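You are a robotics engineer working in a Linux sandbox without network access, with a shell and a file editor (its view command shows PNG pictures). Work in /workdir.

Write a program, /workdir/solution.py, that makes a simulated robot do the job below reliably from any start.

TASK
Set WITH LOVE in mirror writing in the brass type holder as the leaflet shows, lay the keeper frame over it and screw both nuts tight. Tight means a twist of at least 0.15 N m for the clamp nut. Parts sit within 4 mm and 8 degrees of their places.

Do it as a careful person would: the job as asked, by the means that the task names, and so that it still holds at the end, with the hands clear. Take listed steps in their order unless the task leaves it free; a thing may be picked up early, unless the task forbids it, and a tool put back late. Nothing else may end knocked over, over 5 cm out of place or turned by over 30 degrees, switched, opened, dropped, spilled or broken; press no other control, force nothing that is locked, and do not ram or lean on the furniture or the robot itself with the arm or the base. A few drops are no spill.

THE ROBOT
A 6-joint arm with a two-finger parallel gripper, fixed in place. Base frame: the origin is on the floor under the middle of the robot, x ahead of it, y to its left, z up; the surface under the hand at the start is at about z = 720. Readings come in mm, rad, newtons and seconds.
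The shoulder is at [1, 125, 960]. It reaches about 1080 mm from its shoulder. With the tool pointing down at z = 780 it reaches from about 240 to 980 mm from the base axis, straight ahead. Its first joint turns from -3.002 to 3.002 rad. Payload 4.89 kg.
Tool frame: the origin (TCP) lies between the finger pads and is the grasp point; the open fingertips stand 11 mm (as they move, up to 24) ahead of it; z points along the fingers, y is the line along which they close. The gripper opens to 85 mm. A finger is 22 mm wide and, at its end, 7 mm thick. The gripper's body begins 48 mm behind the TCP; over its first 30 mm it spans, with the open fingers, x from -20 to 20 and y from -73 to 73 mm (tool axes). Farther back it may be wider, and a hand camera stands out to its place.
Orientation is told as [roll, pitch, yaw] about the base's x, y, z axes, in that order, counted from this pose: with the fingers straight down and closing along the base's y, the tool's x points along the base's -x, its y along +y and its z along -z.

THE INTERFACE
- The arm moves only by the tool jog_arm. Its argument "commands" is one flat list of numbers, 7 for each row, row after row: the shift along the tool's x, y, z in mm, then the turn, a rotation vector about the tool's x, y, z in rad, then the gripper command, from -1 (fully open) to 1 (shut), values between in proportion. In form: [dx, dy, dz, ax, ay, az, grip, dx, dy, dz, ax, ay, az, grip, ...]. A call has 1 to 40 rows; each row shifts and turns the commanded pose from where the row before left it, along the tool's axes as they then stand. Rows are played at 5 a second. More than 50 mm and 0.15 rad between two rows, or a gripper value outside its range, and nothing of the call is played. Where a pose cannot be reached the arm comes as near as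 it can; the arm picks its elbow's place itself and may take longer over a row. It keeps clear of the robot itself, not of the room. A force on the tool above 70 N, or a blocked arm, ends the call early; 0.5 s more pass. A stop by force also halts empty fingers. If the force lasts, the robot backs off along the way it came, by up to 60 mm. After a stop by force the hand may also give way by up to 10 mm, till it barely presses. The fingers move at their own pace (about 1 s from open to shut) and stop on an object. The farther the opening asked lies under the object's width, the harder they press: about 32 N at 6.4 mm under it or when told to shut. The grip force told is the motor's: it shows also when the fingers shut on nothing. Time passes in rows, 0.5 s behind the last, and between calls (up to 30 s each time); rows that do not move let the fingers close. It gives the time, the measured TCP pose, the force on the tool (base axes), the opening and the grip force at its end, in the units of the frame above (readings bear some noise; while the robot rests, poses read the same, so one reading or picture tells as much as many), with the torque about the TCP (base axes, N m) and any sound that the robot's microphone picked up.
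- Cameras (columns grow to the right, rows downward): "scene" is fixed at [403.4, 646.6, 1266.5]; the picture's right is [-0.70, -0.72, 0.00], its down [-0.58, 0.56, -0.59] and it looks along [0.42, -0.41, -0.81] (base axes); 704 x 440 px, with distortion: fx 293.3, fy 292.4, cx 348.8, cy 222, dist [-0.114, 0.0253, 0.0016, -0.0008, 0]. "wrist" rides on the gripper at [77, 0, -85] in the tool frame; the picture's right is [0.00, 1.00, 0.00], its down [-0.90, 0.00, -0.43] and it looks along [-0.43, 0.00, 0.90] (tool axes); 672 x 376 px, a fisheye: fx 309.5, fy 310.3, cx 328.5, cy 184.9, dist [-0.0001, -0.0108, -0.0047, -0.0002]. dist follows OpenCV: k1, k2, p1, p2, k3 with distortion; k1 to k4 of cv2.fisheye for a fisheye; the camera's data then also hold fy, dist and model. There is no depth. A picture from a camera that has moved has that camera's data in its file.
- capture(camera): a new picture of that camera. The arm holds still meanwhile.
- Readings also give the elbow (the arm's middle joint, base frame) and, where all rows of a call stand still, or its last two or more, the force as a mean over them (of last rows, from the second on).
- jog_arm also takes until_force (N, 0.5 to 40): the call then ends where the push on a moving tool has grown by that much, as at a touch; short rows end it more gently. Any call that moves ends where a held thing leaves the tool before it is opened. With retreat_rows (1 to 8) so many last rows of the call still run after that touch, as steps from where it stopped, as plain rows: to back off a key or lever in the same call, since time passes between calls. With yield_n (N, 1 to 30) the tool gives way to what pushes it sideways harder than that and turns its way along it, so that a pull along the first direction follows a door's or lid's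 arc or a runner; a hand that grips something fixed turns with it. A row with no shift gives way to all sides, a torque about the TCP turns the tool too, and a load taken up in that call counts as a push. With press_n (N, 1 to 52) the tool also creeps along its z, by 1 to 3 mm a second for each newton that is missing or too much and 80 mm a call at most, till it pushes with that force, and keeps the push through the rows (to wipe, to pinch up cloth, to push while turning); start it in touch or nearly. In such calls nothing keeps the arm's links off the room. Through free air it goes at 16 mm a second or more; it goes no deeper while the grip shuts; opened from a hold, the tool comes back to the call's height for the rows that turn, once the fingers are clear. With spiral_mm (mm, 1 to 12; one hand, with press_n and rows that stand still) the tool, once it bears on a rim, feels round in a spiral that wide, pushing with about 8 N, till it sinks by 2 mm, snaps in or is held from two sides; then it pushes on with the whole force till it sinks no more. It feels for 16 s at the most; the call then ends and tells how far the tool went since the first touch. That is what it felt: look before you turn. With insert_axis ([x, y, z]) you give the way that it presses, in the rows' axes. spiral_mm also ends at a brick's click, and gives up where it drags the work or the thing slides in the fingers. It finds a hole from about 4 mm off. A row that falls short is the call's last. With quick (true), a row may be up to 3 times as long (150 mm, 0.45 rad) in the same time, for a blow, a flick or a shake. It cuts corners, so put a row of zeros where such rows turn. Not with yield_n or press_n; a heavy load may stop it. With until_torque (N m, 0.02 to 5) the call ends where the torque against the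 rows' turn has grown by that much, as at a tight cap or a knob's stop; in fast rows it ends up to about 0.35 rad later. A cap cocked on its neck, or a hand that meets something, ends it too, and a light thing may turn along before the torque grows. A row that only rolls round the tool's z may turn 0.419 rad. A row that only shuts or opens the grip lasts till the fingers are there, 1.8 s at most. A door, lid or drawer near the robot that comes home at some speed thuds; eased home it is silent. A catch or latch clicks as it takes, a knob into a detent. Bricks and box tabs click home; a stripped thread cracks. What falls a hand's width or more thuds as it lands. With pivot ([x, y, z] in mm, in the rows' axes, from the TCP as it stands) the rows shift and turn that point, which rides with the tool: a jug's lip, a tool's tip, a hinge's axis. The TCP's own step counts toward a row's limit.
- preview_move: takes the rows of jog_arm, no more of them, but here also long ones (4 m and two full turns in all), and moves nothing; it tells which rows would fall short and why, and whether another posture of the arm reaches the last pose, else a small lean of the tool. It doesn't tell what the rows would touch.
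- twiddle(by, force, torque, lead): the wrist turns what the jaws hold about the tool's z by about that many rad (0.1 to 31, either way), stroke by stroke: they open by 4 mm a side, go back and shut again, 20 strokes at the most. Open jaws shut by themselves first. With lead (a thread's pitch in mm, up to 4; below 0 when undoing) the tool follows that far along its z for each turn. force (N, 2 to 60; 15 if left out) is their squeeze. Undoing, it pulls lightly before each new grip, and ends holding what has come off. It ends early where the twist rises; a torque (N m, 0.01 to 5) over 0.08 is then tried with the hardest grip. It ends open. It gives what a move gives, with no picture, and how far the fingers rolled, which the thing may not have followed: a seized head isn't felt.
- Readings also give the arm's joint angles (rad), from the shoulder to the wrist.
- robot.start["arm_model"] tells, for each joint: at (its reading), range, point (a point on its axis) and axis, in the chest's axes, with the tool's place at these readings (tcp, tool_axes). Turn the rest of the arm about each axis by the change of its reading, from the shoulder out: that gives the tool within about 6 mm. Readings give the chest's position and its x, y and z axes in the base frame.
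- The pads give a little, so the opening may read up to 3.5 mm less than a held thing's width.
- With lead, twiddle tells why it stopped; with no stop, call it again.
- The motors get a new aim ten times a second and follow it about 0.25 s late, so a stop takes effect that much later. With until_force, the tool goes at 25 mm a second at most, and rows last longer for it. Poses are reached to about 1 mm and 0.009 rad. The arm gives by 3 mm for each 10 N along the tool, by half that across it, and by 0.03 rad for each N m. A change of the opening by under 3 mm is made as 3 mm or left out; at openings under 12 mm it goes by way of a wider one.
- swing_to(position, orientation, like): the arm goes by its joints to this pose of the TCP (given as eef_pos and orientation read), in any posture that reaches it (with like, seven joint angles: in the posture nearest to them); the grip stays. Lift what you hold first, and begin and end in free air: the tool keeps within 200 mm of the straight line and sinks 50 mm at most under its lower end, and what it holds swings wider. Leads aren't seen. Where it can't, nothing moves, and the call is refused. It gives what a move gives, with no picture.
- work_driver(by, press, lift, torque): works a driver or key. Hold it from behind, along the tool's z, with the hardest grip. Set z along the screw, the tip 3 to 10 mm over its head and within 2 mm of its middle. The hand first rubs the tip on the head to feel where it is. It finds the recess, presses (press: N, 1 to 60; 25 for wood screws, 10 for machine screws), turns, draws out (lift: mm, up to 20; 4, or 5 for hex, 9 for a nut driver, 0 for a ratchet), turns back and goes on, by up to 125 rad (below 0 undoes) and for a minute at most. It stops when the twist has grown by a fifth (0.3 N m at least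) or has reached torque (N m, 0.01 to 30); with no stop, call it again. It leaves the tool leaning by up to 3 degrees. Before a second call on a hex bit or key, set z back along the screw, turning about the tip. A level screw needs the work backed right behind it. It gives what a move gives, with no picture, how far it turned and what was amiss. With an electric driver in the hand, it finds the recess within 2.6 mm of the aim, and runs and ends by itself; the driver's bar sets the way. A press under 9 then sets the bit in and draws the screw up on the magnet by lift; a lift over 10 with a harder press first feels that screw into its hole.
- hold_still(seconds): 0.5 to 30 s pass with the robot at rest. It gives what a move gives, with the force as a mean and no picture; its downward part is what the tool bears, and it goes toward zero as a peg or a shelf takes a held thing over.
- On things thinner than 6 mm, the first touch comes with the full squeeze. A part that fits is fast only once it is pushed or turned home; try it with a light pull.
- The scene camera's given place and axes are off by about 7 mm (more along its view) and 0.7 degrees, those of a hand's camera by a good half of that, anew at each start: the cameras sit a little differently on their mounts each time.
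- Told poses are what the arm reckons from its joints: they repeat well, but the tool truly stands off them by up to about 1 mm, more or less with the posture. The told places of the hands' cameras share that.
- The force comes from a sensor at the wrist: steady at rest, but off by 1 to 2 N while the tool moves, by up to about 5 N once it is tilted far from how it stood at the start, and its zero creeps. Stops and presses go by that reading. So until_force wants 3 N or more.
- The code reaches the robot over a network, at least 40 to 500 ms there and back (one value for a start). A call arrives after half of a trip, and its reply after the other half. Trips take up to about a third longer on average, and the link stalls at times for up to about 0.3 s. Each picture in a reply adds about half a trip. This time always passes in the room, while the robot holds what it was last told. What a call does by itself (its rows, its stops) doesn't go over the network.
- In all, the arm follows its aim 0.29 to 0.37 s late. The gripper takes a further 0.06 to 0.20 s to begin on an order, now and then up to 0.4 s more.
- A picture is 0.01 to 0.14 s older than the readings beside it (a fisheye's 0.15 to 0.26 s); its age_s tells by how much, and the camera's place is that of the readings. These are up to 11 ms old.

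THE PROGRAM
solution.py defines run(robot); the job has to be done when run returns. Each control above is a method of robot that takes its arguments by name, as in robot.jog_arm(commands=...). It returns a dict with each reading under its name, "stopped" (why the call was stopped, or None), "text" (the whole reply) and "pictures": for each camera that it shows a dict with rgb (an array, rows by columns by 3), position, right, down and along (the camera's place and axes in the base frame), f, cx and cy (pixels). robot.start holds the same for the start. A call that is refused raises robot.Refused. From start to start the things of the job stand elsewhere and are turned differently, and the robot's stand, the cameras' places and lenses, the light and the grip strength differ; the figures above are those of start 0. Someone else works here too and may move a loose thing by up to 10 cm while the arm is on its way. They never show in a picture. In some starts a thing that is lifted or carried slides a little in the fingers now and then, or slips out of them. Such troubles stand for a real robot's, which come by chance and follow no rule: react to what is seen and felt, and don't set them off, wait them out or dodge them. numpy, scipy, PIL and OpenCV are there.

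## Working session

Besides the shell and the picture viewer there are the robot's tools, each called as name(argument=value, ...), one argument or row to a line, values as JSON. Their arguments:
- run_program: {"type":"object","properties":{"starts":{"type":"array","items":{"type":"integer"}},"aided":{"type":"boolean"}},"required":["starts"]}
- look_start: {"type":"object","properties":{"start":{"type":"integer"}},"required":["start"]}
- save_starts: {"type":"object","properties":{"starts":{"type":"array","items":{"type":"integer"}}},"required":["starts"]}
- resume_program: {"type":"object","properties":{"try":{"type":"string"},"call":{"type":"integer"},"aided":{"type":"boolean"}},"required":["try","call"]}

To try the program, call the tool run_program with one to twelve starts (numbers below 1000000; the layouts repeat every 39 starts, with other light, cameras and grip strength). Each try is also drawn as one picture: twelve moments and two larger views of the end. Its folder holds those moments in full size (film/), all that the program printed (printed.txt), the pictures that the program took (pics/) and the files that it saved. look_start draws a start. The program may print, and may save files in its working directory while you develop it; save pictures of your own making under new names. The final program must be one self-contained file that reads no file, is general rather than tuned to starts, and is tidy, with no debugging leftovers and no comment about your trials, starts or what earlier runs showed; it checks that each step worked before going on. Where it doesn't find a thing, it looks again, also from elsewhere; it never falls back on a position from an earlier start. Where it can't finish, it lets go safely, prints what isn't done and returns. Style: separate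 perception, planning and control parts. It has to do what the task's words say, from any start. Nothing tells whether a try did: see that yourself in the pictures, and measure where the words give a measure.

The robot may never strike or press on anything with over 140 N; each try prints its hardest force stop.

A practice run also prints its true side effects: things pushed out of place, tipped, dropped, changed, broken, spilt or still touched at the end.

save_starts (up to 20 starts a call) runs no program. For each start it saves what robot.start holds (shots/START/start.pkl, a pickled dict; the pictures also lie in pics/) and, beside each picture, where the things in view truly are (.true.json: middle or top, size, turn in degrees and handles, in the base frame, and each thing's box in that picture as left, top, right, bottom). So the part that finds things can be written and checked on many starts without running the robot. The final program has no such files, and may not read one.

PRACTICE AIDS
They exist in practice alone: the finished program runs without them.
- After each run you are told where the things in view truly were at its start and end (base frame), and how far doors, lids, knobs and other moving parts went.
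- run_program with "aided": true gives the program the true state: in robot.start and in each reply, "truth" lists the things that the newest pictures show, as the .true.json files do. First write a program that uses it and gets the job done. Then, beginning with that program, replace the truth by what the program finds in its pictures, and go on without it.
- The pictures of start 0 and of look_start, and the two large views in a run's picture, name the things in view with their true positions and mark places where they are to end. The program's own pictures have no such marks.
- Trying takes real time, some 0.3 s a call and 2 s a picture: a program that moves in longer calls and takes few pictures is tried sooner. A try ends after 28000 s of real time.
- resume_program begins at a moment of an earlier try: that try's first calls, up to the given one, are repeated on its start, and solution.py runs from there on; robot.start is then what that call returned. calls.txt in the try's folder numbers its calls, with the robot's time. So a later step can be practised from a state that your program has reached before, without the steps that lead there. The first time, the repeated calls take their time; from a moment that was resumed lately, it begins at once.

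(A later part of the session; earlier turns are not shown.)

```bash
cd /workdir && python3 build.py dev/t_log.py && python3 -c "import ast;ast.parse(open('solution.py').read())" && cp -r src /tmp/src_037 && cat src/d_find.py src/dz_bench.py | head -c 29000
```

```text
# ======================================================================================
# Perception: finding the holder and the loose parts
# ======================================================================================

@dataclass
class Reading:
    """What some pictures say that a thing is, and how it lies."""
    kind: str
    pose: np.ndarray
    score: float
    quality: float      # the score as a share of what a perfect picture would give
    support: float      # the share of the edges that were found
    lead: float = 1.0   # by what share the score beats that of any other letter or posture

    @property
    def middle(self):
        return shape_of(self.kind).middle(self.pose)

    @property
    def face_up(self):
        return tilt_of(self.pose) < 50 * DEG

    @property
    def sure(self):
        return self.face_up and self.quality > 0.42 and self.lead > 0.1

    def differs_from(self, other):
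        along, upward = (self.pose[:3, axis] @ other.pose[:3, axis] for axis in (0, 2))
        along = 1 if self.kind == NUT else abs(along) if self.kind in SYMMETRIC else along
        return self.kind != other.kind or min(along, upward) < 0.8


def read_off(patches, kind, pose, support):
    score, full = sum(patch.score(shape_of(kind), pose) for patch in patches)
    return Reading(kind, pose, score, score / max(full, 1.0), support)


def best_reading(readings):
    best = max(readings, key=lambda reading: reading.score)
    rival = max([reading.score for reading in readings if reading.differs_from(best)], default=0.0)
    best.lead = 1 - rival / max(best.score, 1.0)
    return best


def level_grid(frame, half, step):
    """Points on a frame's x-y plane, as rows along x and columns along y."""
    xs, ys = (np.arange(-size, size + step / 2, step) for size in half)
    return apply(frame, xs[:, None, None] * X + ys[None, :, None] * Y)


def sight_holder(view, centre, half, step):
    """Seeks a yellow bar of the holder's size on a duller ground. Returns its contrast and pose."""
    best = (0.0, None)
    length, width = HOLDER_HALF
    for yaw in np.arange(-90, 90, 1.5 * step) * DEG:
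        points = level_grid(level_pose(centre, yaw), (half, half), step)
        yellow = np.where(view.shows(points), yellowness(view.colours(view.project(points))), np.nan)
        bar = cv2.blur(np.nan_to_num(yellow, nan=-0.5), (round(1.7 * width / step), round(0.45 * length / step)))
        strip = cv2.blur(np.nan_to_num(yellow, nan=0.3), (round(14 / step), round(0.45 * length / step)))

        def beside(image, x, y):
            return np.roll(image, (round(x / step), round(y / step)), (0, 1))

        stations = np.linspace(-0.75, 0.75, 4) * length
        inside = np.array([beside(bar, x, 0) for x in stations])
        around = np.array([beside(strip, x, s * (width + 12)) for x in stations for s in (-1, 1)])
        contrast = (inside.min(0) + inside.mean(0)) / 2 - around.mean(0) - around.std(0)
        contrast *= np.linalg.norm(points[..., :2], axis=-1) < ARM_REACH
        if contrast.max() > best[0]:
            spot = points[np.unravel_index(contrast.argmax(), contrast.shape)]
            away = spot @ turn(Z, yaw)[:3, 1] > 0
            best = (float(contrast.max()), level_pose(spot, yaw if away else yaw + np.pi))
    return best


def fit_holder(view, guess, reach):
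    """The holder as this one picture shows it."""
    patch = Patch(view, guess[:3, 3], 160, guess, step=1.0)
    tries = [best_shift([patch], holder_shape(), shift(z=z) @ guess @ turn(Z, yaw * DEG), reach, 2)
             for z in (-12, -8, -4, 0, 4, 8, 12) for yaw in (-4, -2, 0, 2, 4)]
    fits = [fit_pose([view], holder_shape(), start, (5, 5, 5, 0.01, 0.01, 0.1), (4, 3, 2, 1.5, 1.2))
            for _, start in sorted(tries, key=lambda found: -found[0])[:6]]
    return read_off([patch], HOLDER, *max(fits, key=lambda fit: fit[1]))


def calibrate(views, poses, height):
    """Finds the camera's mount and the holder's pose that explain several pictures together.

    The poses are the holder's as each picture shows it. Its height has to be given, since pictures
    from an upright hand cannot tell that from the height of the camera on its mount.
    """
    guess = level_pose([*np.mean([pose[:2, 3] for pose in poses], axis=0), height], heading(poses[0][:3, 0]))
    play = np.array([8, 8, 12, 0.01, 0.01, 0.01, 50, 50, 0.01, 0.002, 0.002, 0.5])

    def unpack(values):
        return nudged(np.eye(4), values[:6], np.eye(3)), nudged(guess, values[6:], np.eye(3))

    values = np.zeros(12)
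    for _ in range(3):
        matches = [EdgeMatch(view, holder_shape(), pose, 1.5) for view, pose in zip(views, poses)]

        def misses(trial):
            mount, holder = unpack(trial)
            return np.concatenate([match.strength * match.misses(holder, match.view.told @ mount)
                                   for match in matches] + [trial / play])

        values = least_squares(misses, values, loss="soft_l1", f_scale=0.4, x_scale=play).x
        mount, holder = unpack(values)
        for view in views:
            view.remount(mount)
        poses = [holder] * len(views)
    return mount, level_pose(holder[:3, 3], heading(holder[:3, 0]))


def small_things(view, holder, blockers, reach=230):
    """The middles of the blobs of a slug's or nut's size that one picture shows round its own middle."""
    centre = view.onto_level(view.eye + view.camera[:3, 2], holder[2, 3] - 6)
    patch = Patch(view, centre, reach, holder, blockers, step=1.5)
    marked = ((np.maximum(patch.materials[BRASS], patch.materials[BLACK]) > 0.2) & patch.valid).astype(np.uint8)
    marked = cv2.morphologyEx(cv2.morphologyEx(marked, cv2.MORPH_CLOSE, np.ones((3, 3))), cv2.MORPH_OPEN, np.ones((4, 4)))
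    count, labels = cv2.connectedComponents(marked)
    spots = []
    for index in range(1, count):
        points = patch.points[labels == index]
        if 70 < len(points) * patch.step ** 2 and np.ptp(points, axis=0).max() < 58:
            spots.append(points.mean(0))
    return [spot for spot in spots if view.shows_round(spot, 20)]


def lying_postures(kind):
    """How a part can lie on a level ground: on either side, on its front or back, or last on its face."""
    if kind == NUT:
        return [turn(Y, np.pi / 2), turn(Y, -np.pi / 2), turn(Y, np.pi)]
    flank = np.pi / 2 + np.arctan2(FOOT_HALF - BODY_HALF, body_height(kind) - CHAMFER - FOOT_HEIGHT)
    return [turn(Y, np.pi / 2), turn(Y, -np.pi / 2), turn(X, flank), turn(X, -flank), turn(X, np.pi)]


def yaws(count):
    return [turn(Z, 2 * np.pi * i / count) for i in range(count)]


def grounds_near(spot, holder):
    """The heights of the board or the table, or of both near the board's edge."""
    board, top = BOARD.placed(holder), holder[2, 3] - HOLDER_HEIGHT
    return [top] * bool(board.grown(12).under(spot)) + [top - BOARD_THICKNESS] * (not board.grown(-12).under(spot))


def leans_near(spot, holder):
    """The turns of a slug whose sole rests half on the board's edge and half on the table."""
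    local = apply(inverse(holder), spot)
    edges = [(BOARD.low, 0, -1), (BOARD.high, 0, 1), (BOARD.low, 1, -1), (BOARD.high, 1, 1)]
    return [turn(np.cross(Z, side * holder[:3, axis]), angle * DEG) for corner, axis, side in edges
            if abs(local[axis] - corner[axis] - 8 * side) < 16 for angle in (23, 31)]


class Examiner:
    """Tests guesses about the thing at one spot against the pictures that show it."""

    def __init__(self, views, spot, holder, blockers):
        self.views, self.spot, self.holder, self.blockers = views, spot, holder, blockers
        self.patches = [Patch(view, spot, 50, holder, blockers) for view in views]
        self.grounds = grounds_near(spot, holder)

    def judge(self, kind, pose, play):
        pose, support = fit_pose(self.views, shape_of(kind), pose, play, blockers=self.blockers)
        pose = raised(pose, shape_of(kind).resting(pose, min(self.grounds) - 1.0)[2, 3])
        return read_off(self.patches, kind, pose, support)

    def sift(self, guesses, play, keep):
        """Each guess is a kind, a turn and the height that it rests on. Returns the better ones, fitted."""
        tries = []
        for kind, axes, ground in guesses:
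            shape = shape_of(kind)
            start = shape.resting(shift(*self.spot - shape.middle(axes)) @ axes, ground)
            tries.append((*best_shift(self.patches, shape, start, 10), kind))
        tries.sort(key=lambda found: -found[0])
        return [self.judge(kind, pose, play) for _, pose, kind in tries[:keep]]

    def upright(self, letters):
        slugs = [(kind, yaw, ground) for kind in letters for yaw in yaws(36) for ground in self.grounds]
        nuts = [(NUT, posture, ground + rise) for ground in self.grounds
                for posture, rise in ((np.eye(4), 0), (np.eye(4), 6), (np.eye(4), 12), (turn(Y, np.pi), 0))]
        return self.sift(slugs, LEVEL, 12) + self.sift(nuts, SLIDING, 4)

    def tipped(self, letters):
        lying = [(kind, yaw @ posture, ground) for kind in [*letters, NUT] for posture in lying_postures(kind)
                 for yaw in yaws(30) for ground in self.grounds]
        leaning = [(kind, lean @ yaw, self.holder[2, 3] + TABLE.high[2]) for kind in letters
                   for yaw in yaws(30) for lean in leans_near(self.spot, self.holder)]
        return self.sift(lying, LEVEL, 24) + self.sift(leaning, LOOSE, 12)


def fit_held(view, kind, expected):
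    """How a part sits between the pads, as its pose in the tool's frame, and the share of its edges found.

    One picture cannot tell which way a small part slid, so it is taken to have slid along the fingers.
    """
    play = (3, 0.3, 3, 0.004, 0.05, 0.004) if kind == KEEPER else (0.1, 0.3, 3, 0.004, 0.004, 0.004)
    fits = []
    for z in np.arange(-6, 12, 1.5):
        pose, support = fit_pose([view], shape_of(kind), view.tool @ shift(z=z) @ expected, play,
                                 axes=view.tool[:3, :3])
        pose = inverse(view.tool) @ pose
        fits.append((support - 0.008 * np.linalg.norm(pose[:3, 3] - expected[:3, 3]), pose, support))
    return max(fits, key=lambda fit: fit[0])[1:]


def fit_seated(view, kind, expected, blockers):
    """Reads a letter near its place in the holder. One that stands too high shows as shifted sideways."""
    shape = slug_shape(kind)
    patch = Patch(view, apply(expected, TYPE_HEIGHT * Z), 40, expected @ shift(z=POCKET_DEPTH), blockers)
    start = best_shift([patch], shape, expected, 7, 1)[1]
    fit = fit_pose([view], shape, start, (1.5, 1.5, 0.01, 0.004, 0.004, 0.05), (1.5, 1.2), blockers)
    return read_off([patch], kind, *fit)


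def sight_keeper(view, centre, holder, blockers):
    """The best place for the keeper within a hand's length of a spot."""
    patch = Patch(view, centre, 250, holder, blockers, step=1.5)
    starts = [level_pose(centre, heading(holder[:3, 0]) + yaw * DEG) for yaw in range(-88, 90, 4)]
    return max((best_shift([patch], keeper_shape(), start, 130, 2) for start in starts), key=lambda fit: fit[0])[1]


def fit_keeper(views, guess, holder, blockers):
    """The keeper's pose from pictures taken from several sides, or None. It is sought level first, then tilted."""
    patches = [Patch(view, guess[:3, 3], 130, holder, blockers, step=0.75) for view in views]
    flat = level_pose([*guess[:2, 3], holder[2, 3]], heading(guess[:3, 0]))
    level = [shift(z=z) @ flat @ turn(Z, yaw * DEG) for z in range(-23, 20, 5) for yaw in (-3, -1.5, 0, 1.5, 3)]
    tilted = [shift(z=z) @ flat @ turn(Z, yaw * DEG) @ turn(Y, pitch * DEG) @ turn(X, roll * DEG)
              for z in range(-8, 24, 7) for yaw in (-3, 0, 3) for pitch in (-9, -4, 0, 4, 9)
              for roll in range(-45, 46, 15)]
    fits = []
    for starts, tilt, enough in ((level, 0.01, 0.85), (tilted, 0.1, 0.72)):
        tries = sorted((best_shift(patches, keeper_shape(), start, 12, 2) for start in starts), key=lambda t: -t[0])
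        for (_, start), glare in product(tries[:6], (0.1, 0.45, 0.8)):
            pose, support = fit_pose(views, keeper_shape(glare), start, (5, 5, 5, tilt, tilt, 0.1),
                                     (4, 3, 2, 1.5, 1.2), blockers)
            fits.append((support - 0.1 * glare - 0.3 * tilt, pose, support))
        _, pose, support = max(fits, key=lambda fit: fit[0])
        if support > enough:
            ground = grounds_near(pose[:3, 3], holder)[0]
            if pose[2, 3] < ground:
                pose[:3, 3] = np.mean([view.onto_level(pose[:3, 3], ground) for view in views], axis=0)
            return pose
    return None


def changed_area(old, new):
    """Where two redrawn pictures differ by more than exposure and a small shift explain."""
    old, new = (np.log(cv2.GaussianBlur(rgb, (0, 0), 1.0) + 20) for rgb in (old, new))
    new -= np.median(new - old, axis=(0, 1))
    near = np.ones((5, 5))
    excess = np.maximum.reduce([new - cv2.dilate(old, near), cv2.erode(old, near) - new,
                                old - cv2.dilate(new, near), cv2.erode(new, near) - old])
    marked = cv2.morphologyEx((excess.max(-1) > 0.07).astype(np.uint8), cv2.MORPH_OPEN, np.ones((2, 2)))
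    return cv2.morphologyEx(marked, cv2.MORPH_CLOSE, np.ones((11, 11)))


def newcomers(before, after, holder, solids):
    """The middles of the lumps round the holder by which pictures differ from earlier ones taken alike."""
    half, pixel, cell = np.array([170, 90]), 0.7, 2.0
    plane = level_grid(holder, half, pixel)
    cells = np.stack([level_grid(holder @ shift(z=z), (130, 56), cell) for z in np.arange(-10, 40, cell)])
    filled = ~np.any([box.holds(cells) for box in solids], axis=0)
    for pair in zip(before, after):
        changed = changed_area(*(view.colours(view.project(plane)) for view in pair))
        spots = (apply(inverse(holder), pair[1].onto_level(cells, holder[2, 3]))[..., :2] + half) / pixel
        filled &= ndimage.map_coordinates(changed, np.moveaxis(spots, -1, 0), order=0) > 0
    labels, count = ndimage.label(ndimage.binary_opening(filled, np.ones((2, 2, 2))))
    lumps = sorted((cells[labels == index + 1] for index in range(count)), key=len, reverse=True)
    return [lump.mean(0) for lump in lumps if len(lump) * cell ** 3 > 600]


# ======================================================================================
# Perception: looking round the bench and keeping track of what is on it
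# ======================================================================================

@dataclass(eq=False)
class Thing:
    """Something small on the bench. One that was examined and has no reading was a false alarm."""
    spot: np.ndarray
    reading: Reading = None
    examined: bool = False

    @property
    def sure(self):
        return self.reading is not None and self.reading.sure


class Bench:
    """Takes the hand's camera where it is needed, and knows what it showed."""
    CLOSE, WIDE, HIGH = 165.0, 250.0, 420.0

    def __init__(self, arm):
        self.arm, self.mount = arm, np.eye(4)
        self.holder = self.keeper = None
        self.things, self.last_seen = [], {}
        self.spares = {}        # for each letter that the line does not need, the pose in which it was first seen
        self.line = []          # the slugs that are set, as kind and pose in the holder's frame
        self.nuts = {}          # for each side of the holder whose stud bears a nut, that nut's pose
        self.records = {}       # for each stage of the work, the first pictures of the holder

    def picture(self):
        return View(self.arm.picture(), self.mount, self.arm.opening)

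    def viewpoint(self, target, yaw, distance):
        """The tool's pose for a look at a target: upright, or for a far one leaning out and drawn in."""
        upright = turn(Z, yaw) @ FINGERS_DOWN @ shift(*-distance * CAMERA_ON_TOOL[:3, 2] - CAMERA_ON_TOOL[:3, 3])
        for lean, inward in ((0, 0), (6, 0), (12, 0), (14, 30), (14, 70), (14, 120)):
            pose = drawn_in(shift(*target) @ turn(unit(np.cross(target, Z)), lean * DEG) @ upright, inward)
            if self.arm.kinematics.reaches(pose) and (self.holder is None or least_gap(
                    [box.placed(pose) for box in hand_boxes(FULL_OPENING)], [LEAFLET.placed(self.holder)]) > 15):
                return pose
        return None

    def look(self, target, bearing, distance):
        """A picture of a target. At a bearing of 0 degrees the camera faces the leaflet."""
        ahead = heading(target if self.holder is None else self.holder[:3, 1])
        for aside in (0, 20, -20, 45, -45):
            pose = self.viewpoint(target, ahead + (bearing + aside) * DEG, distance)
            if pose is not None and self.arm.keeps_off_body(pose):
                self.arm.travel(pose)
                return self.picture()
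        raise Trouble("the camera cannot be brought there")

    def point(self, x, y, z=-6.0):
        return apply(self.holder, [x, y, z])

    # ---- the holder

    def find_holder(self, start):
        """Finds the holder roughly: where the first pictures suggest it, or else by sweeping the table."""
        level = TABLE_HEIGHT + BOARD_THICKNESS + HOLDER_HEIGHT
        views = [View(picture, opening=FULL_OPENING if name == "wrist" else None)
                 for name, picture in start["pictures"].items()]
        sightings = sorted((sight_holder(view, (400, 300, level), 700, 6) for view in views), key=lambda s: -s[0])
        sweep = [apply(turn(Z, angle * DEG), (reach, 0, level)) for reach in (720, 480) for angle in (30, 65, 0, -35, -70)]
        self.arm.clear_height = level + 300
        for spot in [pose[:3, 3] for _, pose in sightings if pose is not None] + sweep:
            try:
                view = self.look(spot, 0, self.HIGH)
            except Trouble:
                continue
            contrast, guess = sight_holder(view, spot, 330, 3)
            reading = fit_holder(view, guess, 44) if contrast > 0.05 else None
            if reading and min(reading.support, reading.quality) > 0.5:
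                origin = view.onto_level(reading.pose[:3, 3], level)
                self.holder = level_pose(origin, heading(reading.pose[:3, 0]))
                return
        raise Trouble("the type holder is not to be seen")

    def gauge_holder(self):
        """Measures the holder, and with it the camera's mount. Returns the pictures that were used."""
        views = [self.look(self.point(x, 0, 0), bearing, 190)
                 for x, bearing in ((0, 0), (55, -90), (-55, -90), (55, 90), (-55, 90), (60, 0), (-60, 0))]
        for reach in (20, 4):
            readings = [fit_holder(view, self.holder, reach) for view in views]
            middle = np.median([reading.middle for reading in readings], axis=0)
            good = [(view, reading.pose) for view, reading in zip(views, readings)
                    if reading.support > 0.45 and apart(reading.middle, middle) < 14]
            if len(good) < 4:
                raise Trouble("the type holder cannot be measured")
            self.mount, self.holder = calibrate(*zip(*good), self.holder[2, 3])
            for view in views:
                view.remount(self.mount)
        return [view for view, _ in good]

    def pin_height(self, views, height):
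        self.mount, self.holder = calibrate(views, [self.holder] * len(views), height)

    def line_boxes(self, leave_out=None):
        return [box for kind, pose in self.line if kind != leave_out
                for box in slug_shape(kind).boxes(self.holder @ pose)]

    def refit_holder(self, view):
        pose, support = fit_pose([view], holder_shape(), self.holder, (2, 2, 0.01, 0.001, 0.001, 0.02),
                                 blockers=[box.grown(1) for box in self.line_boxes()])
        if support > 0.5:
            self.holder = level_pose(pose[:3, 3], heading(pose[:3, 0]))

    def last_is_seated(self):
        """Looks at the line's end. The plain spacer does not show against the holder; the next letter proves it."""
        kind, place = self.line[-1]
        view = self.look(self.point(place[0, 3], 0, 5), 0, self.CLOSE)
        self.refit_holder(view)
        if kind == SPACER:
            return True
        blockers = holder_shape().boxes(self.holder) + [box.grown(-0.2) for box in self.line_boxes(kind)]
        reading = fit_seated(view, kind, self.holder @ place, blockers)
        x, y, _ = (inverse(self.holder @ place) @ reading.pose)[:3, 3]
        return reading.quality > 0.25 and abs(x) < 2.5 and abs(y) < 1.7

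    def stray(self):
        """The middle of something that has come to lie on the holder since the work reached this stage, or None."""
        views = [self.look(self.point(x, 0, 0), 0, 210) for x in (-60, 60)]
        first = self.records.setdefault((len(self.line), self.keeper_is_on(), *self.nuts), views)
        if first is views:
            return None
        solids = holder_shape().boxes(self.holder) + self.mounted_boxes()
        zone = HOLDER_BODY.widened(12).placed(self.holder)
        return next(filter(zone.under, newcomers(first, views, self.holder, solids)), None)

    # ---- the keeper

    def keeper_is_on(self):
        seat = inverse(self.holder) @ self.keeper
        return bool(np.hypot(*seat[:2, 3]) < 3 and seat[2, 3] < 3 and tilt_of(seat) < 1.7 * DEG)

    def find_keeper(self):
        """Finds the keeper where it was last seen, or else anywhere on and round the board."""
        blockers = holder_shape().boxes(self.holder) + self.line_boxes()
        guess = self.holder @ KEEPER_REST if self.keeper is None else self.keeper
        for x, y in ((0, 110), (110, 90), (-110, 90), (0, -80), (200, -60), (-200, -60), (0, 110)):
            views = [self.look(guess[:3, 3], bearing, 200) for bearing in (-35, 35, 100)]
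            pose = fit_keeper(views, guess, self.holder, blockers)
            if pose is not None:
                self.keeper = pose if pose[:3, 0] @ self.holder[:3, 0] > 0 else pose @ turn(Z, np.pi)
                return self.keeper
            centre = self.point(x, y, 0)
            guess = sight_keeper(self.look(centre, 0, 320), centre, self.holder, blockers)
        raise Trouble("the keeper frame is not to be seen")

    # ---- slugs and nuts

    def nut_height(self, side):
        """Looks at a stud. Returns how high over the holder the nut on it stands, or None if it is bare."""
        spot = self.point(side * STUD_X, 0, STUD_HEIGHT)
        views = [self.look(spot, bearing, self.CLOSE) for bearing in (-70, 70)]
        examiner = Examiner(views, spot, self.holder, self.line_boxes())
        reading = best_reading([examiner.judge(NUT, self.holder @ shift(side * STUD_X, 0, z), SLIDING)
                                for z in np.arange(KEEPER_THICKNESS, STUD_HEIGHT + 1, 2.5)])
        self.nuts.pop(side, None)
        if reading.quality < 0 or apart(reading.middle, spot) > 3:
            return None
        self.nuts[side] = reading.pose
        return reading.pose[2, 3] - self.holder[2, 3]

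    def mounted_boxes(self):
        """The set type and the nuts on the studs."""
        return self.line_boxes() + [nut_shape().bounds(pose) for pose in self.nuts.values()]

    def blockers(self):
        keeper = [] if self.keeper is None else [keeper_shape().bounds(self.keeper)]
        return holder_shape().boxes(self.holder)[:4] + self.mounted_boxes() + keeper

    def obstacles(self, leave_out=None):
        boxes = [box.placed(self.holder) for box in FIXTURES + [HOLDER_BODY] + holder_shape().solids[4:]]
        boxes += self.mounted_boxes()
        if self.keeper is not None and leave_out != KEEPER:
            boxes.append(centred_box(*KEEPER_HALF, -20, KEEPER_THICKNESS).placed(self.keeper))
        for thing in self.things:
            if thing is not leave_out and thing.reading:
                boxes.append(shape_of(thing.reading.kind).bounds(thing.reading.pose))
            elif thing is not leave_out and not thing.examined:
                boxes.append(centred_box(15, 15, -17, 14).placed(shift(*thing.spot)))
        return boxes

    def blobs(self, view):
        hidden = [box.placed(self.holder).grown(2) for box in [HOLDER_BODY] + CORNER_BLOCKS + KEEPER_BARS]
        hidden += [box.grown(4) for box in self.blockers()[4:]]
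        return [spot for spot in small_things(view, self.holder, hidden)
                if WORK_AREA.placed(self.holder).under(spot) and view.slant(spot) < 46 * DEG]

    def notice(self, views):
        """Takes note of the blobs in some pictures that belong to nothing known."""
        sightings = [(view.slant(spot), spot) for view in views for spot in self.blobs(view)]
        for _, spot in sorted(sightings, key=lambda sighting: sighting[0]):
            if all(apart(spot, thing.spot) > (25 if thing.reading else 17) for thing in self.things):
                self.things.append(Thing(spot))

    def expect(self, kind, pose):
        """Takes note of where a part was left."""
        spot = np.append(shape_of(kind).middle(pose)[:2], self.point(0, 0)[2])
        if kind == KEEPER:
            self.keeper = pose
        else:
            self.things.append(Thing(spot))
            self.last_seen[kind] = spot

    def loose_letters(self):
        return [kind for kind in WIDTH if kind not in dict(self.line)]

    def record(self, thing, reading):
        """Gives a thing its reading, and forgets what that shows to be doubles or outdated."""
        thing.reading = reading if reading.quality > 0.17 and reading.support > 0.33 else None
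        if thing.reading:
            thing.spot = np.append(reading.middle[:2], thing.spot[2])
        if thing.sure or thing.reading and thing.examined:
            self.things = [other for other in self.things if other is thing or apart(other.spot, thing.spot) > 18]
            self.last_seen[reading.kind] = thing.spot
        if thing.sure and reading.kind in set(WIDTH) - set(LINE):
            self.spares.setdefault(reading.kind, reading.pose)

    def survey(self, targets, bearing=0):
        """Looks over part of the bench afresh and reads what it can of the things there."""
        views = [self.look(target, bearing, self.WIDE) for target in targets]
        self.things = [thing for thing in self.things if thing.reading or not thing.examined]
        self.notice(views)
        for thing in list(self.things):
            showing = sorted((view for view in views if view.shows_round(thing.spot, 18)),
                             key=lambda view: np.linalg.norm(view.eye - thing.spot))[:2]
            if showing and thing in self.things and not thing.reading:
                examiner = Examiner(showing, thing.spot, self.holder, self.blockers())
                self.record(thing, best_reading(examiner.upright(self.loose_letters())))

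    def examine(self, thing):
        """Takes a close look at a thing, and if it is no plain upright part, a second from all round."""
        letters = self.loose_letters()
        views = [self.look(thing.spot, bearing, self.CLOSE) for bearing in (-45, 45)]
        reading = best_reading(Examiner(views, thing.spot, self.holder, self.blockers()).upright(letters))
        if not reading.sure:
            views += [self.look(thing.spot, bearing, self.CLOSE) for bearing in (120, -120)]
            near = [spot for view in views for spot in self.blobs(view) if apart(spot, thing.spot) < 20]
            thing.spot = np.median(near, axis=0) if near else thing.spot
            elsewhere = [other.reading.kind for other in self.things if other.sure and other is not thing]
            examiner = Examiner(views, thing.spot, self.holder, self.blockers())
            reading = best_reading(examiner.upright(letters)
                                   + examiner.tipped([kind for kind in letters if kind not in elsewhere]))
        thing.examined = True
        self.record(thing, reading)
        self.notice(views[:2])

    def clear_up_doubts(self):
        for _ in range(24):
            doubtful = [thing for thing in self.things if not thing.examined and not thing.sure]
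            if doubtful:
                self.examine(min(doubtful, key=lambda thing: apart(thing.spot, self.arm.pose[:3, 3])))

    def may_be(self, thing, kind):
        """Of a slug that lies, the letter is hidden and only the width tells what it may be."""
        reading = thing.reading
        return reading is not None and (reading.kind == kind or NUT not in (kind, reading.kind)
                                        and not reading.face_up and abs(WIDTH[reading.kind] - WIDTH[kind]) <= 2)

    def find(self, kind, near):
        """Finds a loose part and measures it afresh. The search widens till it is found."""
        last = self.last_seen.get(kind, self.point(0, -60))
        round_last = [last + offset for offset in 70 * np.array([self.holder[:3, 0], -self.holder[:3, 0]])]
        searches = [([], 0), (round_last, 0), (self.row(-90), 0), (self.row(-210) + self.row(50), 0),
                    (self.row(-150
```

run_program(
  starts=[63,64,65,66,67,69,70,75],
)

```text
start 63: the program ran to its end; ended at 1055 s after 431 calls; force stops 0; side effects: none; picture: runs/037_start63/film.png
truly, at the start (base frame, mm): letter w slug middle [505.0, 489.0, 741.0], turned -138.0 degrees; letter i slug middle [769.0, 185.0, 724.0], turned -41.0 degrees; letter t slug middle [480.0, 404.0, 731.0], turned 32.0 degrees; letter h slug middle [607.0, 361.0, 741.0], turned -130.0 degrees; spacer slug middle [649.0, 378.0, 738.0], turned -25.0 degrees; letter l slug middle [590.0, 466.0, 741.0], turned -147.0 degrees; letter o slug middle [373.0, 633.0, 741.0], turned 126.0 degrees; letter v slug middle [796.0, 216.0, 731.0], turned -52.0 degrees; letter e slug middle [723.0, 363.0, 741.0], turned 72.0 degrees; keeper frame middle [711.0, 569.0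, 742.0], turned -45.0 degrees; clamp nut middle [548.0, 675.0, 749.0], turned -45.0 degrees; clamp nut middle [817.0, 407.0, 749.0], turned -45.0 degrees; letter k slug middle [438.0, 580.0, 741.0], turned -45.0 degrees
truly, at the end (base frame, mm): letter w slug middle [672.0, 453.0, 749.0], turned -45.0 degrees; letter i slug middle [769.0, 185.0, 724.0], turned -41.0 degrees; letter t slug middle [480.0, 404.0, 731.0], turned 32.0 degrees; letter h slug middle [607.0, 361.0, 741.0], turned -130.0 degrees; spacer slug middle [649.0, 378.0, 738.0], turned -25.0 degrees; letter l slug middle [590.0, 466.0, 741.0], turned -147.0 degrees; letter o slug middle [373.0, 633.0, 741.0], turned 126.0 degrees; letter v slug middle [796.0, 216.0, 731.0], turned -52.0 degrees; letter e slug middle [723.0, 363.0, 741.0], turned 73.0 degrees; keeper frame middle [711.0, 569.0, 742.0], turned -45.0 degrees; clamp nut middle [548.0, 675.0, 749.0], turned -45.0 degrees; clamp nut middle [817.0, 407.0, 749.0], turned -45.0 degrees; type holder middle [634.0, 491.0, 745.0], turned -45.0 degrees; type kit board middle [640.0, 499.0, 733.0], turned -45.0 degrees
Could not yet set the line of type: no way is left to take the letter I.
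Could not yet set the line of type: no way is left to take the letter I.
Could not yet set the line of type: no way is left to take the letter I.
Could not yet set the line of type: no way is left to take the letter I.
Could not yet set the line of type: no way is left to take the letter I.
Could not yet set the line of type: no way is left to take the letter I.
Could not yet set the line of type: no way is left to take the letter I.
Could not yet set the line of type: no way is left to take the letter I.
Could not yet set the line of type: no way is left to take the letter I.
Could not yet set the line of type: no way is left to take the letter I.
Could not yet set the line of type: no way is left to take the letter I.
Could not yet set the line of type: no way is left to take the letter I.
Could not yet set the line of type: no way is left to take the letter I.
Could not yet set the line of type: no way is left to take the letter I.
Could not yet set the line of type: no way is left to take the letter I.
Could not yet set the line of type: no way is left to take the letter I.
Could not yet set the line of type: no way is left to take the letter I.
Could not yet set the line of type: a move was cut short (out of reach).
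Could not yet set the line of type: no way is left to take the letter I.
Could not yet set the line of type: no way is left to take the letter I.
Could not yet set the line of type: no way is left to take the letter I.
Could not yet set the line of type: no way is left to take the letter I.
Could not yet set the line of type: no way is left to take the letter I.
Could not yet set the line of type: no way is left to take the letter I.
Not done: set the line of type; lay the keeper frame on; screw the first nut tight; screw the second nut tight; see that the spare letters are in place

start 64: the program ran to its end; ended at 1335 s after 753 calls; force stops 0; side effects: none; picture: runs/037_start64/film.png
truly, at the start (base frame, mm): letter w slug middle [606.0, 484.0, 741.0], turned -177.0 degrees; letter i slug middle [580.0, 420.0, 741.0], turned -86.0 degrees; letter t slug middle [544.0, 474.0, 741.0], turned 82.0 degrees; letter h slug middle [443.0, 597.0, 741.0], turned 142.0 degrees; spacer slug middle [689.0, 400.0, 738.0], turned 100.0 degrees; letter l slug middle [498.0, 625.0, 741.0], turned -84.0 degrees; letter o slug middle [372.0, 710.0, 741.0], turned -96.0 degrees; letter v slug middle [731.0, 386.0, 741.0], turned -144.0 degrees; letter e slug middle [637.0, 439.0, 741.0], turned 70.0 degrees; keeper frame middle [711.0, 640.0, 742.0], turned -45.0 degrees; clamp nut middle [548.0, 746.0, 749.0], turned -45.0 degrees; clamp nut middle [817.0, 477.0, 749.0], turned -45.0 degrees
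truly, at the end (base frame, mm): letter w slug middle [671.0, 524.0, 749.0], turned -45.0 degrees; letter i slug middle [660.0, 535.0, 749.0], turned -45.0 degrees; letter t slug middle [652.0, 543.0, 749.0], turned -45.0 degrees; letter h slug middle [641.0, 554.0, 749.0], turned -45.0 degrees; spacer slug middle [632.0, 563.0, 746.0], turned 135.0 degrees; letter l slug middle [625.0, 570.0, 749.0], turned -45.0 degrees; letter o slug middle [615.0, 580.0, 749.0], turned 135.0 degrees; letter v slug middle [603.0, 592.0, 749.0], turned -45.0 degrees; letter e slug middle [593.0, 602.0, 749.0], turned -45.0 degrees; keeper frame middle [633.0, 563.0, 746.0], turned -45.0 degrees; clamp nut middle [572.0, 623.0, 756.0], turned 82.0 degrees; clamp nut middle [694.0, 501.0, 756.0], turned 85.0 degrees; letter n slug middle [520.0, 661.0, 741.0], turned -45.0 degrees; type holder middle [633.0, 562.0, 745.0], turned -45.0 degrees; type kit board middle [640.0, 569.0, 733.0], turned -45.0 degrees; letter k slug middle [438.0, 651.0, 741.0], turned -45.0 degrees
Done.

start 65: the program ran to its end; ended at 1995 s after 1031 calls; force stops 0; side effects: none; picture: runs/037_start65/film.png
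truly, at the start (base frame, mm): letter w slug middle [610.0, 316.0, 741.0], turned -35.0 degrees; letter i slug middle [381.0, 412.0, 741.0], turned 53.0 degrees; letter t slug middle [283.0, 665.0, 727.0], turned -51.0 degrees; letter h slug middle [553.0, 313.0, 741.0], turned 45.0 degrees; spacer slug middle [576.0, 236.0, 738.0], turned 172.0 degrees; letter l slug middle [296.0, 584.0, 741.0], turned 115.0 degrees; letter o slug middle [242.0, 622.0, 731.0], turned 133.0 degrees; letter v slug middle [669.0, 259.0, 741.0], turned -55.0 degrees; letter e slug middle [397.0, 348.0, 726.0], turned -139.0 degrees; keeper frame middle [605.0, 534.0, 742.0], turned -45.0 degrees; clamp nut middle [442.0, 640.0, 749.0], turned -45.0 degrees; clamp nut middle [711.0, 371.0, 749.0], turned -45.0 degrees; type holder middle [527.0, 456.0, 745.0], turned -45.0 degrees; type kit board middle [534.0, 463.0, 733.0], turned -45.0 degrees; letter n slug middle [414.0, 555.0, 741.0], turned -45.0 degrees; letter k slug middle [332.0, 544.0, 741.0], turned -45.0 degrees
truly, at the end (base frame, mm): letter w slug middle [565.0, 417.0, 749.0], turned -45.0 degrees; letter i slug middle [554.0, 428.0, 749.0], turned 135.0 degrees; letter t slug middle [546.0, 437.0, 749.0], turned -45.0 degrees; letter h slug middle [535.0, 448.0, 749.0], turned -45.0 degrees; spacer slug middle [526.0, 456.0, 746.0], turned 135.0 degrees; letter l slug middle [519.0, 463.0, 749.0], turned -45.0 degrees; letter o slug middle [509.0, 474.0, 749.0], turned 135.0 degrees; letter v slug middle [497.0, 486.0, 749.0], turned -45.0 degrees; letter e slug middle [487.0, 496.0, 749.0], turned -45.0 degrees; keeper frame middle [527.0, 455.0, 746.0], turned -45.0 degrees; clamp nut middle [466.0, 516.0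, 756.0], turned 88.0 degrees; clamp nut middle [588.0, 394.0, 756.0], turned 89.0 degrees; letter n slug middle [414.0, 555.0, 741.0], turned -45.0 degrees; letter k slug middle [332.0, 544.0, 741.0], turned -45.0 degrees; type holder middle [527.0, 455.0, 745.0], turned -45.0 degrees; type kit board middle [534.0, 463.0, 733.0], turned -45.0 degrees
Could not yet lay the keeper frame on: a move was cut short (stopped in row 4: the held thing left the tool; the commanded pose is now the measured one).
Done.

start 66: the program ran to its end; ended at 1432 s after 801 calls; force stops 0; side effects: none; picture: runs/037_start66/film.png
truly, at the start (base frame, mm): letter w slug middle [561.0, 429.0, 741.0], turned 16.0 degrees; letter i slug middle [619.0, 477.0, 741.0], turned -122.0 degrees; letter t slug middle [490.0, 528.0, 741.0], turned 70.0 degrees; letter h slug middle [416.0, 615.0, 741.0], turned 137.0 degrees; spacer slug middle [838.0, 230.0, 738.0], turned -59.0 degrees; letter l slug middle [655.0, 354.0, 741.0], turned -10.0 degrees; letter o slug middle [582.0, 504.0, 741.0], turned 90.0 degrees; letter v slug middle [764.0, 360.0, 741.0], turned 36.0 degrees; letter e slug middle [643.0, 437.0, 741.0], turned -38.0 degrees; keeper frame middle [781.0, 570.0, 742.0], turned -45.0 degrees; clamp nut middle [618.0, 676.0, 749.0], turned -45.0 degrees; clamp nut middle [887.0, 407.0, 749.0], turned -45.0 degrees; letter k slug middle [509.0, 580.0, 741.0], turned -45.0 degrees; letter n slug middle [590.0, 591.0, 741.0], turned -45.0 degrees
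truly, at the end (base frame, mm): letter w slug middle [742.0, 454.0, 749.0], turned -45.0 degrees; letter i slug middle [731.0, 465.0, 749.0], turned -45.0 degrees; letter t slug middle [723.0, 473.0, 749.0], turned -45.0 degrees; letter h slug middle [712.0, 484.0, 749.0], turned -45.0 degrees; spacer slug middle [703.0, 492.0, 746.0], turned -45.0 degrees; letter l slug middle [697.0, 499.0, 749.0], turned -45.0 degrees; letter o slug middle [686.0, 510.0, 749.0], turned -45.0 degrees; letter v slug middle [674.0, 522.0, 749.0], turned -45.0 degrees; letter e slug middle [664.0, 532.0, 749.0], turned -45.0 degrees; keeper frame middle [705.0, 492.0, 746.0], turned -45.0 degrees; clamp nut middle [643.0, 553.0, 756.0], turned 81.0 degrees; clamp nut middle [765.0, 431.0, 756.0], turned -95.0 degrees; letter n slug middle [590.0, 591.0, 741.0], turned -45.0 degrees; type holder middle [704.0, 492.0, 745.0], turned -45.0 degrees; type kit board middle [711.0, 499.0, 733.0], turned -45.0 degrees; letter k slug middle [509.0, 580.0, 741.0], turned -45.0 degrees
Done.

start 67: the program ran to its end; ended at 1524 s after 863 calls; force stops 0; side effects: none; picture: runs/037_start67/film.png
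truly, at the start (base frame, mm): letter w slug middle [665.0, 289.0, 741.0], turned 64.0 degrees; letter i slug middle [486.0, 296.0, 741.0], turned 160.0 degrees; letter t slug middle [342.0, 408.0, 736.0], turned 142.0 degrees; letter h slug middle [247.0, 595.0, 741.0], turned 73.0 degrees; spacer slug middle [552.0, 261.0, 738.0], turned 66.0 degrees; letter l slug middle [300.0, 667.0, 731.0], turned 138.0 degrees; letter o slug middle [370.0, 377.0, 731.0], turned -87.0 degrees; letter v slug middle [693.0, 234.0, 741.0], turned -70.0 degrees; letter e slug middle [582.0, 329.0, 741.0], turned -121.0 degrees; keeper frame middle [604.0, 534.0, 742.0], turned -45.0 degrees; clamp nut middle [442.0, 640.0, 749.0], turned -45.0 degrees; clamp nut middle [710.0, 372.0, 749.0], turned -45.0 degrees
truly, at the end (base frame, mm): letter w slug middle [565.0, 418.0, 749.0], turned -45.0 degrees; letter i slug middle [554.0, 430.0, 749.0], turned 135.0 degrees; letter t slug middle [546.0, 438.0, 749.0], turned -45.0 degrees; letter h slug middle [535.0, 449.0, 749.0], turned -45.0 degrees; spacer slug middle [526.0, 457.0, 746.0], turned -45.0 degrees; letter l slug middle [519.0, 464.0, 749.0], turned -45.0 degrees; letter o slug middle [509.0, 475.0, 749.0], turned 135.0 degrees; letter v slug middle [497.0, 487.0, 749.0], turned -45.0 degrees; letter e slug middle [486.0, 497.0, 749.0], turned -45.0 degrees; keeper frame middle [527.0, 457.0, 746.0], turned -45.0 degrees; clamp nut middle [466.0, 517.0, 756.0], turned 84.0 degrees; clamp nut middle [587.0, 396.0, 756.0], turned 85.0 degrees; letter n slug middle [413.0, 555.0, 741.0], turned -45.0 degrees; letter k slug middle [332.0, 545.0, 741.0], turned -45.0 degrees; type holder middle [527.0, 456.0, 745.0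], turned -45.0 degrees; type kit board middle [534.0, 463.0, 733.0], turned -45.0 degrees
Could not yet set the line of type: a move was cut short (stopped in row 22: the held thing left the tool; the commanded pose is now the measured one).
Done.

start 69: the program ran to its end; ended at 1432 s after 783 calls; force stops 0; side effects: none; picture: runs/037_start69/film.png
truly, at the start (base frame, mm): letter w slug middle [719.0, 268.0, 741.0], turned -25.0 degrees; letter i slug middle [540.0, 313.0, 741.0], turned -9.0 degrees; letter t slug middle [574.0, 392.0, 741.0], turned -162.0 degrees; letter h slug middle [352.0, 462.0, 731.0], turned -133.0 degrees; spacer slug middle [515.0, 430.0, 738.0], turned -43.0 degrees; letter l slug middle [279.0, 588.0, 731.0], turned 166.0 degrees; letter o slug middle [512.0, 362.0, 741.0], turned -123.0 degrees; letter v slug middle [640.0, 286.0, 741.0], turned 122.0 degrees; letter e slug middle [699.0, 191.0, 741.0], turned 164.0 degrees; keeper frame middle [675.0, 534.0, 742.0], turned -45.0 degrees; clamp nut middle [513.0, 640.0, 749.0], turned -45.0 degrees; clamp nut middle [781.0, 371.0, 749.0], turned -45.0 degrees; letter k slug middle [403.0, 544.0, 741.0], turned -45.0 degrees
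truly, at the end (base frame, mm): letter w slug middle [636.0, 418.0, 749.0], turned -45.0 degrees; letter i slug middle [625.0, 429.0, 749.0], turned -45.0 degrees; letter t slug middle [617.0, 437.0, 749.0], turned -45.0 degrees; letter h slug middle [606.0, 448.0, 749.0], turned -45.0 degrees; spacer slug middle [598.0, 457.0, 746.0], turned -45.0 degrees; letter l slug middle [591.0, 464.0, 749.0], turned -45.0 degrees; letter o slug middle [580.0, 474.0, 749.0], turned 135.0 degrees; letter v slug middle [568.0, 486.0, 749.0], turned -45.0 degrees; letter e slug middle [558.0, 497.0, 749.0], turned -45.0 degrees; keeper frame middle [599.0, 456.0, 746.0], turned -45.0 degrees; clamp nut middle [538.0, 517.0, 756.0], turned 84.0 degrees; clamp nut middle [659.0, 395.0, 756.0], turned 87.0 degrees; letter n slug middle [484.0, 555.0, 741.0], turned -45.0 degrees; type holder middle [598.0, 456.0, 745.0], turned -45.0 degrees; type kit board middle [605.0, 463.0, 733.0], turned -45.0 degrees; letter k slug middle [403.0, 544.0, 741.0], turned -45.0 degrees
Done.

start 70: the program ran to its end; ended at 1535 s after 844 calls; force stops 0; side effects: none; picture: runs/037_start70/film.png
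truly, at the start (base frame, mm): letter w slug middle [367.0, 505.0, 731.0], turned 35.0 degrees; letter i slug middle [554.0, 491.0, 741.0], turned 180.0 degrees; letter t slug middle [296.0, 634.0, 741.0], turned 180.0 degrees; letter h slug middle [407.0, 605.0, 741.0], turned -76.0 degrees; letter l slug middle [378.0, 732.0, 741.0], turned -45.0 degrees; letter o slug middle [295.0, 744.0, 729.0], turned -52.0 degrees; letter v slug middle [448.0, 527.0, 741.0], turned -9.0 degrees; letter e slug middle [548.0, 428.0, 741.0], turned -43.0 degrees; keeper frame middle [640.0, 640.0, 742.0], turned -45.0 degrees; clamp nut middle [477.0, 746.0, 749.0], turned -45.0 degrees; clamp nut middle [746.0, 477.0, 749.0], turned -45.0 degrees
truly, at the end (base frame, mm): letter w slug middle [600.0, 523.0, 749.0], turned -45.0 degrees; letter i slug middle [589.0, 535.0, 749.0], turned 135.0 degrees; letter t slug middle [581.0, 543.0, 749.0], turned -45.0 degrees; letter h slug middle [570.0, 554.0, 749.0], turned 135.0 degrees; spacer slug middle [561.0, 562.0, 746.0], turned -45.0 degrees; letter l slug middle [554.0, 569.0, 749.0], turned -45.0 degrees; letter o slug middle [544.0, 580.0, 749.0], turned -45.0 degrees; letter v slug middle [532.0, 592.0, 749.0], turned -45.0 degrees; letter e slug middle [521.0, 602.0, 749.0], turned -45.0 degrees; keeper frame middle [561.0, 562.0, 746.0], turned -45.0 degrees; clamp nut middle [501.0, 623.0, 756.0], turned 85.0 degrees; clamp nut middle [623.0, 501.0, 756.0], turned 86.0 degrees; letter n slug middle [449.0, 661.0, 741.0], turned -45.0 degrees; type holder middle [562.0, 562.0, 745.0], turned -45.0 degrees; type kit board middle [569.0, 569.0, 733.0], turned -45.0 degrees; letter k slug middle [368.0, 651.0, 741.0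], turned -45.0 degrees
Done.

start 75: the program ran to its end; ended at 1430 s after 773 calls; force stops 0; side effects: none; picture: runs/037_start75/film.png
truly, at the start (base frame, mm): letter w slug middle [718.0, 221.0, 741.0], turned -144.0 degrees; letter i slug middle [542.0, 336.0, 731.0], turned 141.0 degrees; letter t slug middle [470.0, 486.0, 741.0], turned -153.0 degrees; letter h slug middle [599.0, 422.0, 741.0], turned -132.0 degrees; spacer slug middle [663.0, 284.0, 738.0], turned -2.0 degrees; letter l slug middle [655.0, 399.0, 741.0], turned 62.0 degrees; letter o slug middle [398.0, 598.0, 741.0], turned -18.0 degrees; letter v slug middle [491.0, 393.0, 731.0], turned -142.0 degrees; letter e slug middle [453.0, 440.0, 731.0], turned 26.0 degrees; keeper frame middle [711.0, 569.0, 742.0], turned -45.0 degrees; clamp nut middle [548.0, 675.0, 749.0], turned -45.0 degrees; clamp nut middle [817.0, 407.0, 749.0], turned -45.0 degrees; letter k slug middle [438.0, 580.0, 741.0], turned -45.0 degrees; letter n slug middle [520.0, 590.0, 741.0], turned -45.0 degrees
truly, at the end (base frame, mm): letter w slug middle [671.0, 453.0, 749.0], turned -45.0 degrees; letter i slug middle [660.0, 464.0, 749.0], turned 135.0 degrees; letter t slug middle [652.0, 473.0, 749.0], turned -45.0 degrees; letter h slug middle [641.0, 484.0, 749.0], turned -45.0 degrees; spacer slug middle [633.0, 492.0, 746.0], turned 135.0 degrees; letter l slug middle [626.0, 499.0, 749.0], turned -45.0 degrees; letter o slug middle [615.0, 509.0, 749.0], turned -45.0 degrees; letter v slug middle [604.0, 522.0, 749.0], turned -45.0 degrees; letter e slug middle [593.0, 532.0, 749.0], turned -45.0 degrees; keeper frame middle [634.0, 491.0, 746.0], turned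 -45.0 degrees; clamp nut middle [573.0, 552.0, 756.0], turned 88.0 degrees; clamp nut middle [694.0, 430.0, 756.0], turned 86.0 degrees; letter n slug middle [520.0, 590.0, 741.0], turned -45.0 degrees; type holder middle [633.0, 491.0, 745.0], turned -45.0 degrees; type kit board middle [640.0, 499.0, 733.0], turned -45.0 degrees; letter k slug middle [438.0, 580.0, 741.0], turned -45.0 degrees
Done.
```

```bash
cd /workdir && sed -n 1,70p runs/037_start63/full.txt | cut -c1-260
```

```text
[2 4s] holder rough [630.4 492.1 743. ] -45.4
[21 50s]     feel True [ -0.1 -19.2  25.1] left 11.2 w 0.0
[23 54s] seen z 743.0 felt 744.2
[23 54s] holder [633.  491.6 744.2] -44.96 mount [-0.1  1.1  4.8] [-2.4 -3.6 -7.2]
[29 64s]     keeperfit [  0.1 110.   -3.8] T0.0
[29 64s] keeper [  0.1 110.   -3.8] -0.1
[44 87s]   survey K(-200,-75)0.63 | E(154,-27)0.58 | N(-150,-10)0.64 | ?(309,-122) | T(-46,-169)0.51 | O(-284,-84)0.63 |  (92,-69)0.57 | V(310,-79)0.44 | H(74,-110)0.62 | W(-89,-92)0.60 | nut(190,69)0.71 | nut(-190,70)0.71 | L(-12,-47)0.52
[57 129s]   examine [ 313.5 -120.5] 'I' at [ 313.5 -120.5  -19.3] yaw -5 T90 q0.49 s0.71 l0.36
[61 143s]   examine [-89. -92.] 'W' at [-89. -92.  -2.] yaw -94 T0 q0.72 s0.79 l0.46
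[61 143s]   take 'W' lean 0 open 32 span 20.0
[65 154s]     feel False [-88.9 -91.6  17.9] left 0.7 w 32.0
[67 157s]   took w 20.0 F 27
[69 161s]     held d [-0.  -0.1  0.1] rot [-0.1  0.  -0.1] sup 0.64 
[72 170s]     feel True [50.9  0.1 25.8] left 5.3 w 20.0
[74 174s]     feel True [54.1  0.5 26.7] left 4.5 w 20.0
[80 185s]     seated 'W' [0.  0.5] q0.74 s0.85
[93 212s]   examine [ 312.2 -121.7] 'I' at [ 312.2 -121.7  -18.7] yaw -173 T90 q0.46 s0.54 l0.26
[93 212s] >>> Could not yet set the line of type: no way is left to take the letter I.
[99 228s]   newcomers []
[108 251s]   examine [ 312.6 -121.6] 'I' at [ 312.6 -121.6  -19.1] yaw -0 T90 q0.53 s0.65 l0.31
[108 251s] >>> Could not yet set the line of type: no way is left to take the letter I.
[114 266s]   newcomers []
[123 288s]   examine [ 312.6 -121.7] 'I' at [ 312.6 -121.7  -18.8] yaw 177 T90 q0.49 s0.58 l0.31
[123 288s] >>> Could not yet set the line of type: no way is left to take the letter I.
[129 304s]   newcomers []
[138 326s]   examine [ 312.8 -121.6] 'I' at [ 312.8 -121.6  -19.1] yaw -1 T90 q0.55 s0.65 l0.33
[138 326s] >>> Could not yet set the line of type: no way is left to take the letter I.
[144 342s]   newcomers []
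[153 365s]   examine [ 312.  -121.4] 'I' at [ 312.  -121.4  -18.8] yaw -132 T90 q0.44 s0.48 l0.22
[153 365s] >>> Could not yet set the line of type: no way is left to take the letter I.
[159 380s]   newcomers []
[168 403s]   examine [ 312.5 -121.5] 'I' at [ 312.5 -121.5  -19. ] yaw 168 T90 q0.46 s0.57 l0.29
[168 403s] >>> Could not yet set the line of type: no way is left to take the letter I.
[174 418s]   newcomers []
[183 441s]   examine [ 312.7 -121.6] 'I' at [ 312.7 -121.6  -18.7] yaw 9 T90 q0.52 s0.62 l0.31
[183 441s] >>> Could not yet set the line of type: no way is left to take the letter I.
[189 456s]   newcomers []
[198 478s]   examine [ 312.8 -121.5] 'I' at [ 312.8 -121.5  -18.8] yaw -9 T90 q0.53 s0.62 l0.36
[198 478s] >>> Could not yet set the line of type: no way is left to take the letter I.
[204 493s]   newcomers []
[213 516s]   examine [ 312.3 -121.5] 'I' at [ 312.3 -121.5  -19. ] yaw -163 T90 q0.47 s0.55 l0.26
[213 516s] >>> Could not yet set the line of type: no way is left to take the letter I.
[219 530s]   newcomers []
[228 553s]   examine [ 312.6 -121.7] 'I' at [ 312.6 -121.7  -18.9] yaw -179 T90 q0.52 s0.55 l0.31
[228 553s] >>> Could not yet set the line of type: no way is left to take the letter I.
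[234 568s]   newcomers []
[243 591s]   examine [ 312.5 -121.6] 'I' at [ 312.5 -121.6  -19. ] yaw -169 T90 q0.46 s0.56 l0.28
[243 591s] >>> Could not yet set the line of type: no way is left to take the letter I.
[249 605s]   newcomers []
[258 628s]   examine [ 311.9 -121.7] 'I' at [ 311.9 -121.7  -18.8] yaw 174 T90 q0.44 s0.47 l0.16
[258 628s] >>> Could not yet set the line of type: no way is left to take the letter I.
[264 643s]   newcomers []
[273 666s]   examine [ 312.  -121.5] 'I' at [ 312.  -121.5  -18.8] yaw 12 T90 q0.46 s0.52 l0.19
[273 666s] >>> Could not yet set the line of type: no way is left to take the letter I.
[279 681s]   newcomers []
[288 703s]   examine [ 312.8 -121.6] 'I' at [ 312.8 -121.6  -19. ] yaw -4 T90 q0.53 s0.67 l0.36
[288 703s] >>> Could not yet set the line of type: no way is left to take the letter I.
[294 718s]   newcomers []
[303 740s]   examine [ 312.1 -121.7] 'I' at [ 312.1 -121.7  -18.7] yaw -52 T90 q0.43 s0.45 l0.23
[303 740s] >>> Could not yet set the line of type: no way is left to take the letter I.
[309 755s]   newcomers []
[318 777s]   examine [ 312.4 -121.7] 'I' at [ 312.4 -121.7  -19. ] yaw -163 T90 q0.46 s0.48 l0.28
[318 777s] >>> Could not yet set the line of type: no way is left to take the letter I.
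[324 792s]   newcomers []
[333 815s]   examine [ 312.8 -121.4] 'I' at [ 312.8 -121.4  -18.9] yaw -16 T90 q0.53 s0.65 l0.34
[333 815s] >>> Could not yet set the line of type: no way is left to take the letter I.
[336 827s] >>> Could not yet set the line of type: a move was cut short (out of reach).
[342 834s]   newcomers []
[351 856s]   examine [ 312.8 -121.4] 'I' at [ 312.8 -121.4  -18.9] yaw -2 T90 q0.50 s0.64 l0.37
[351 856s] >>> Could not yet set the line of type: no way is left to take the letter I.
```

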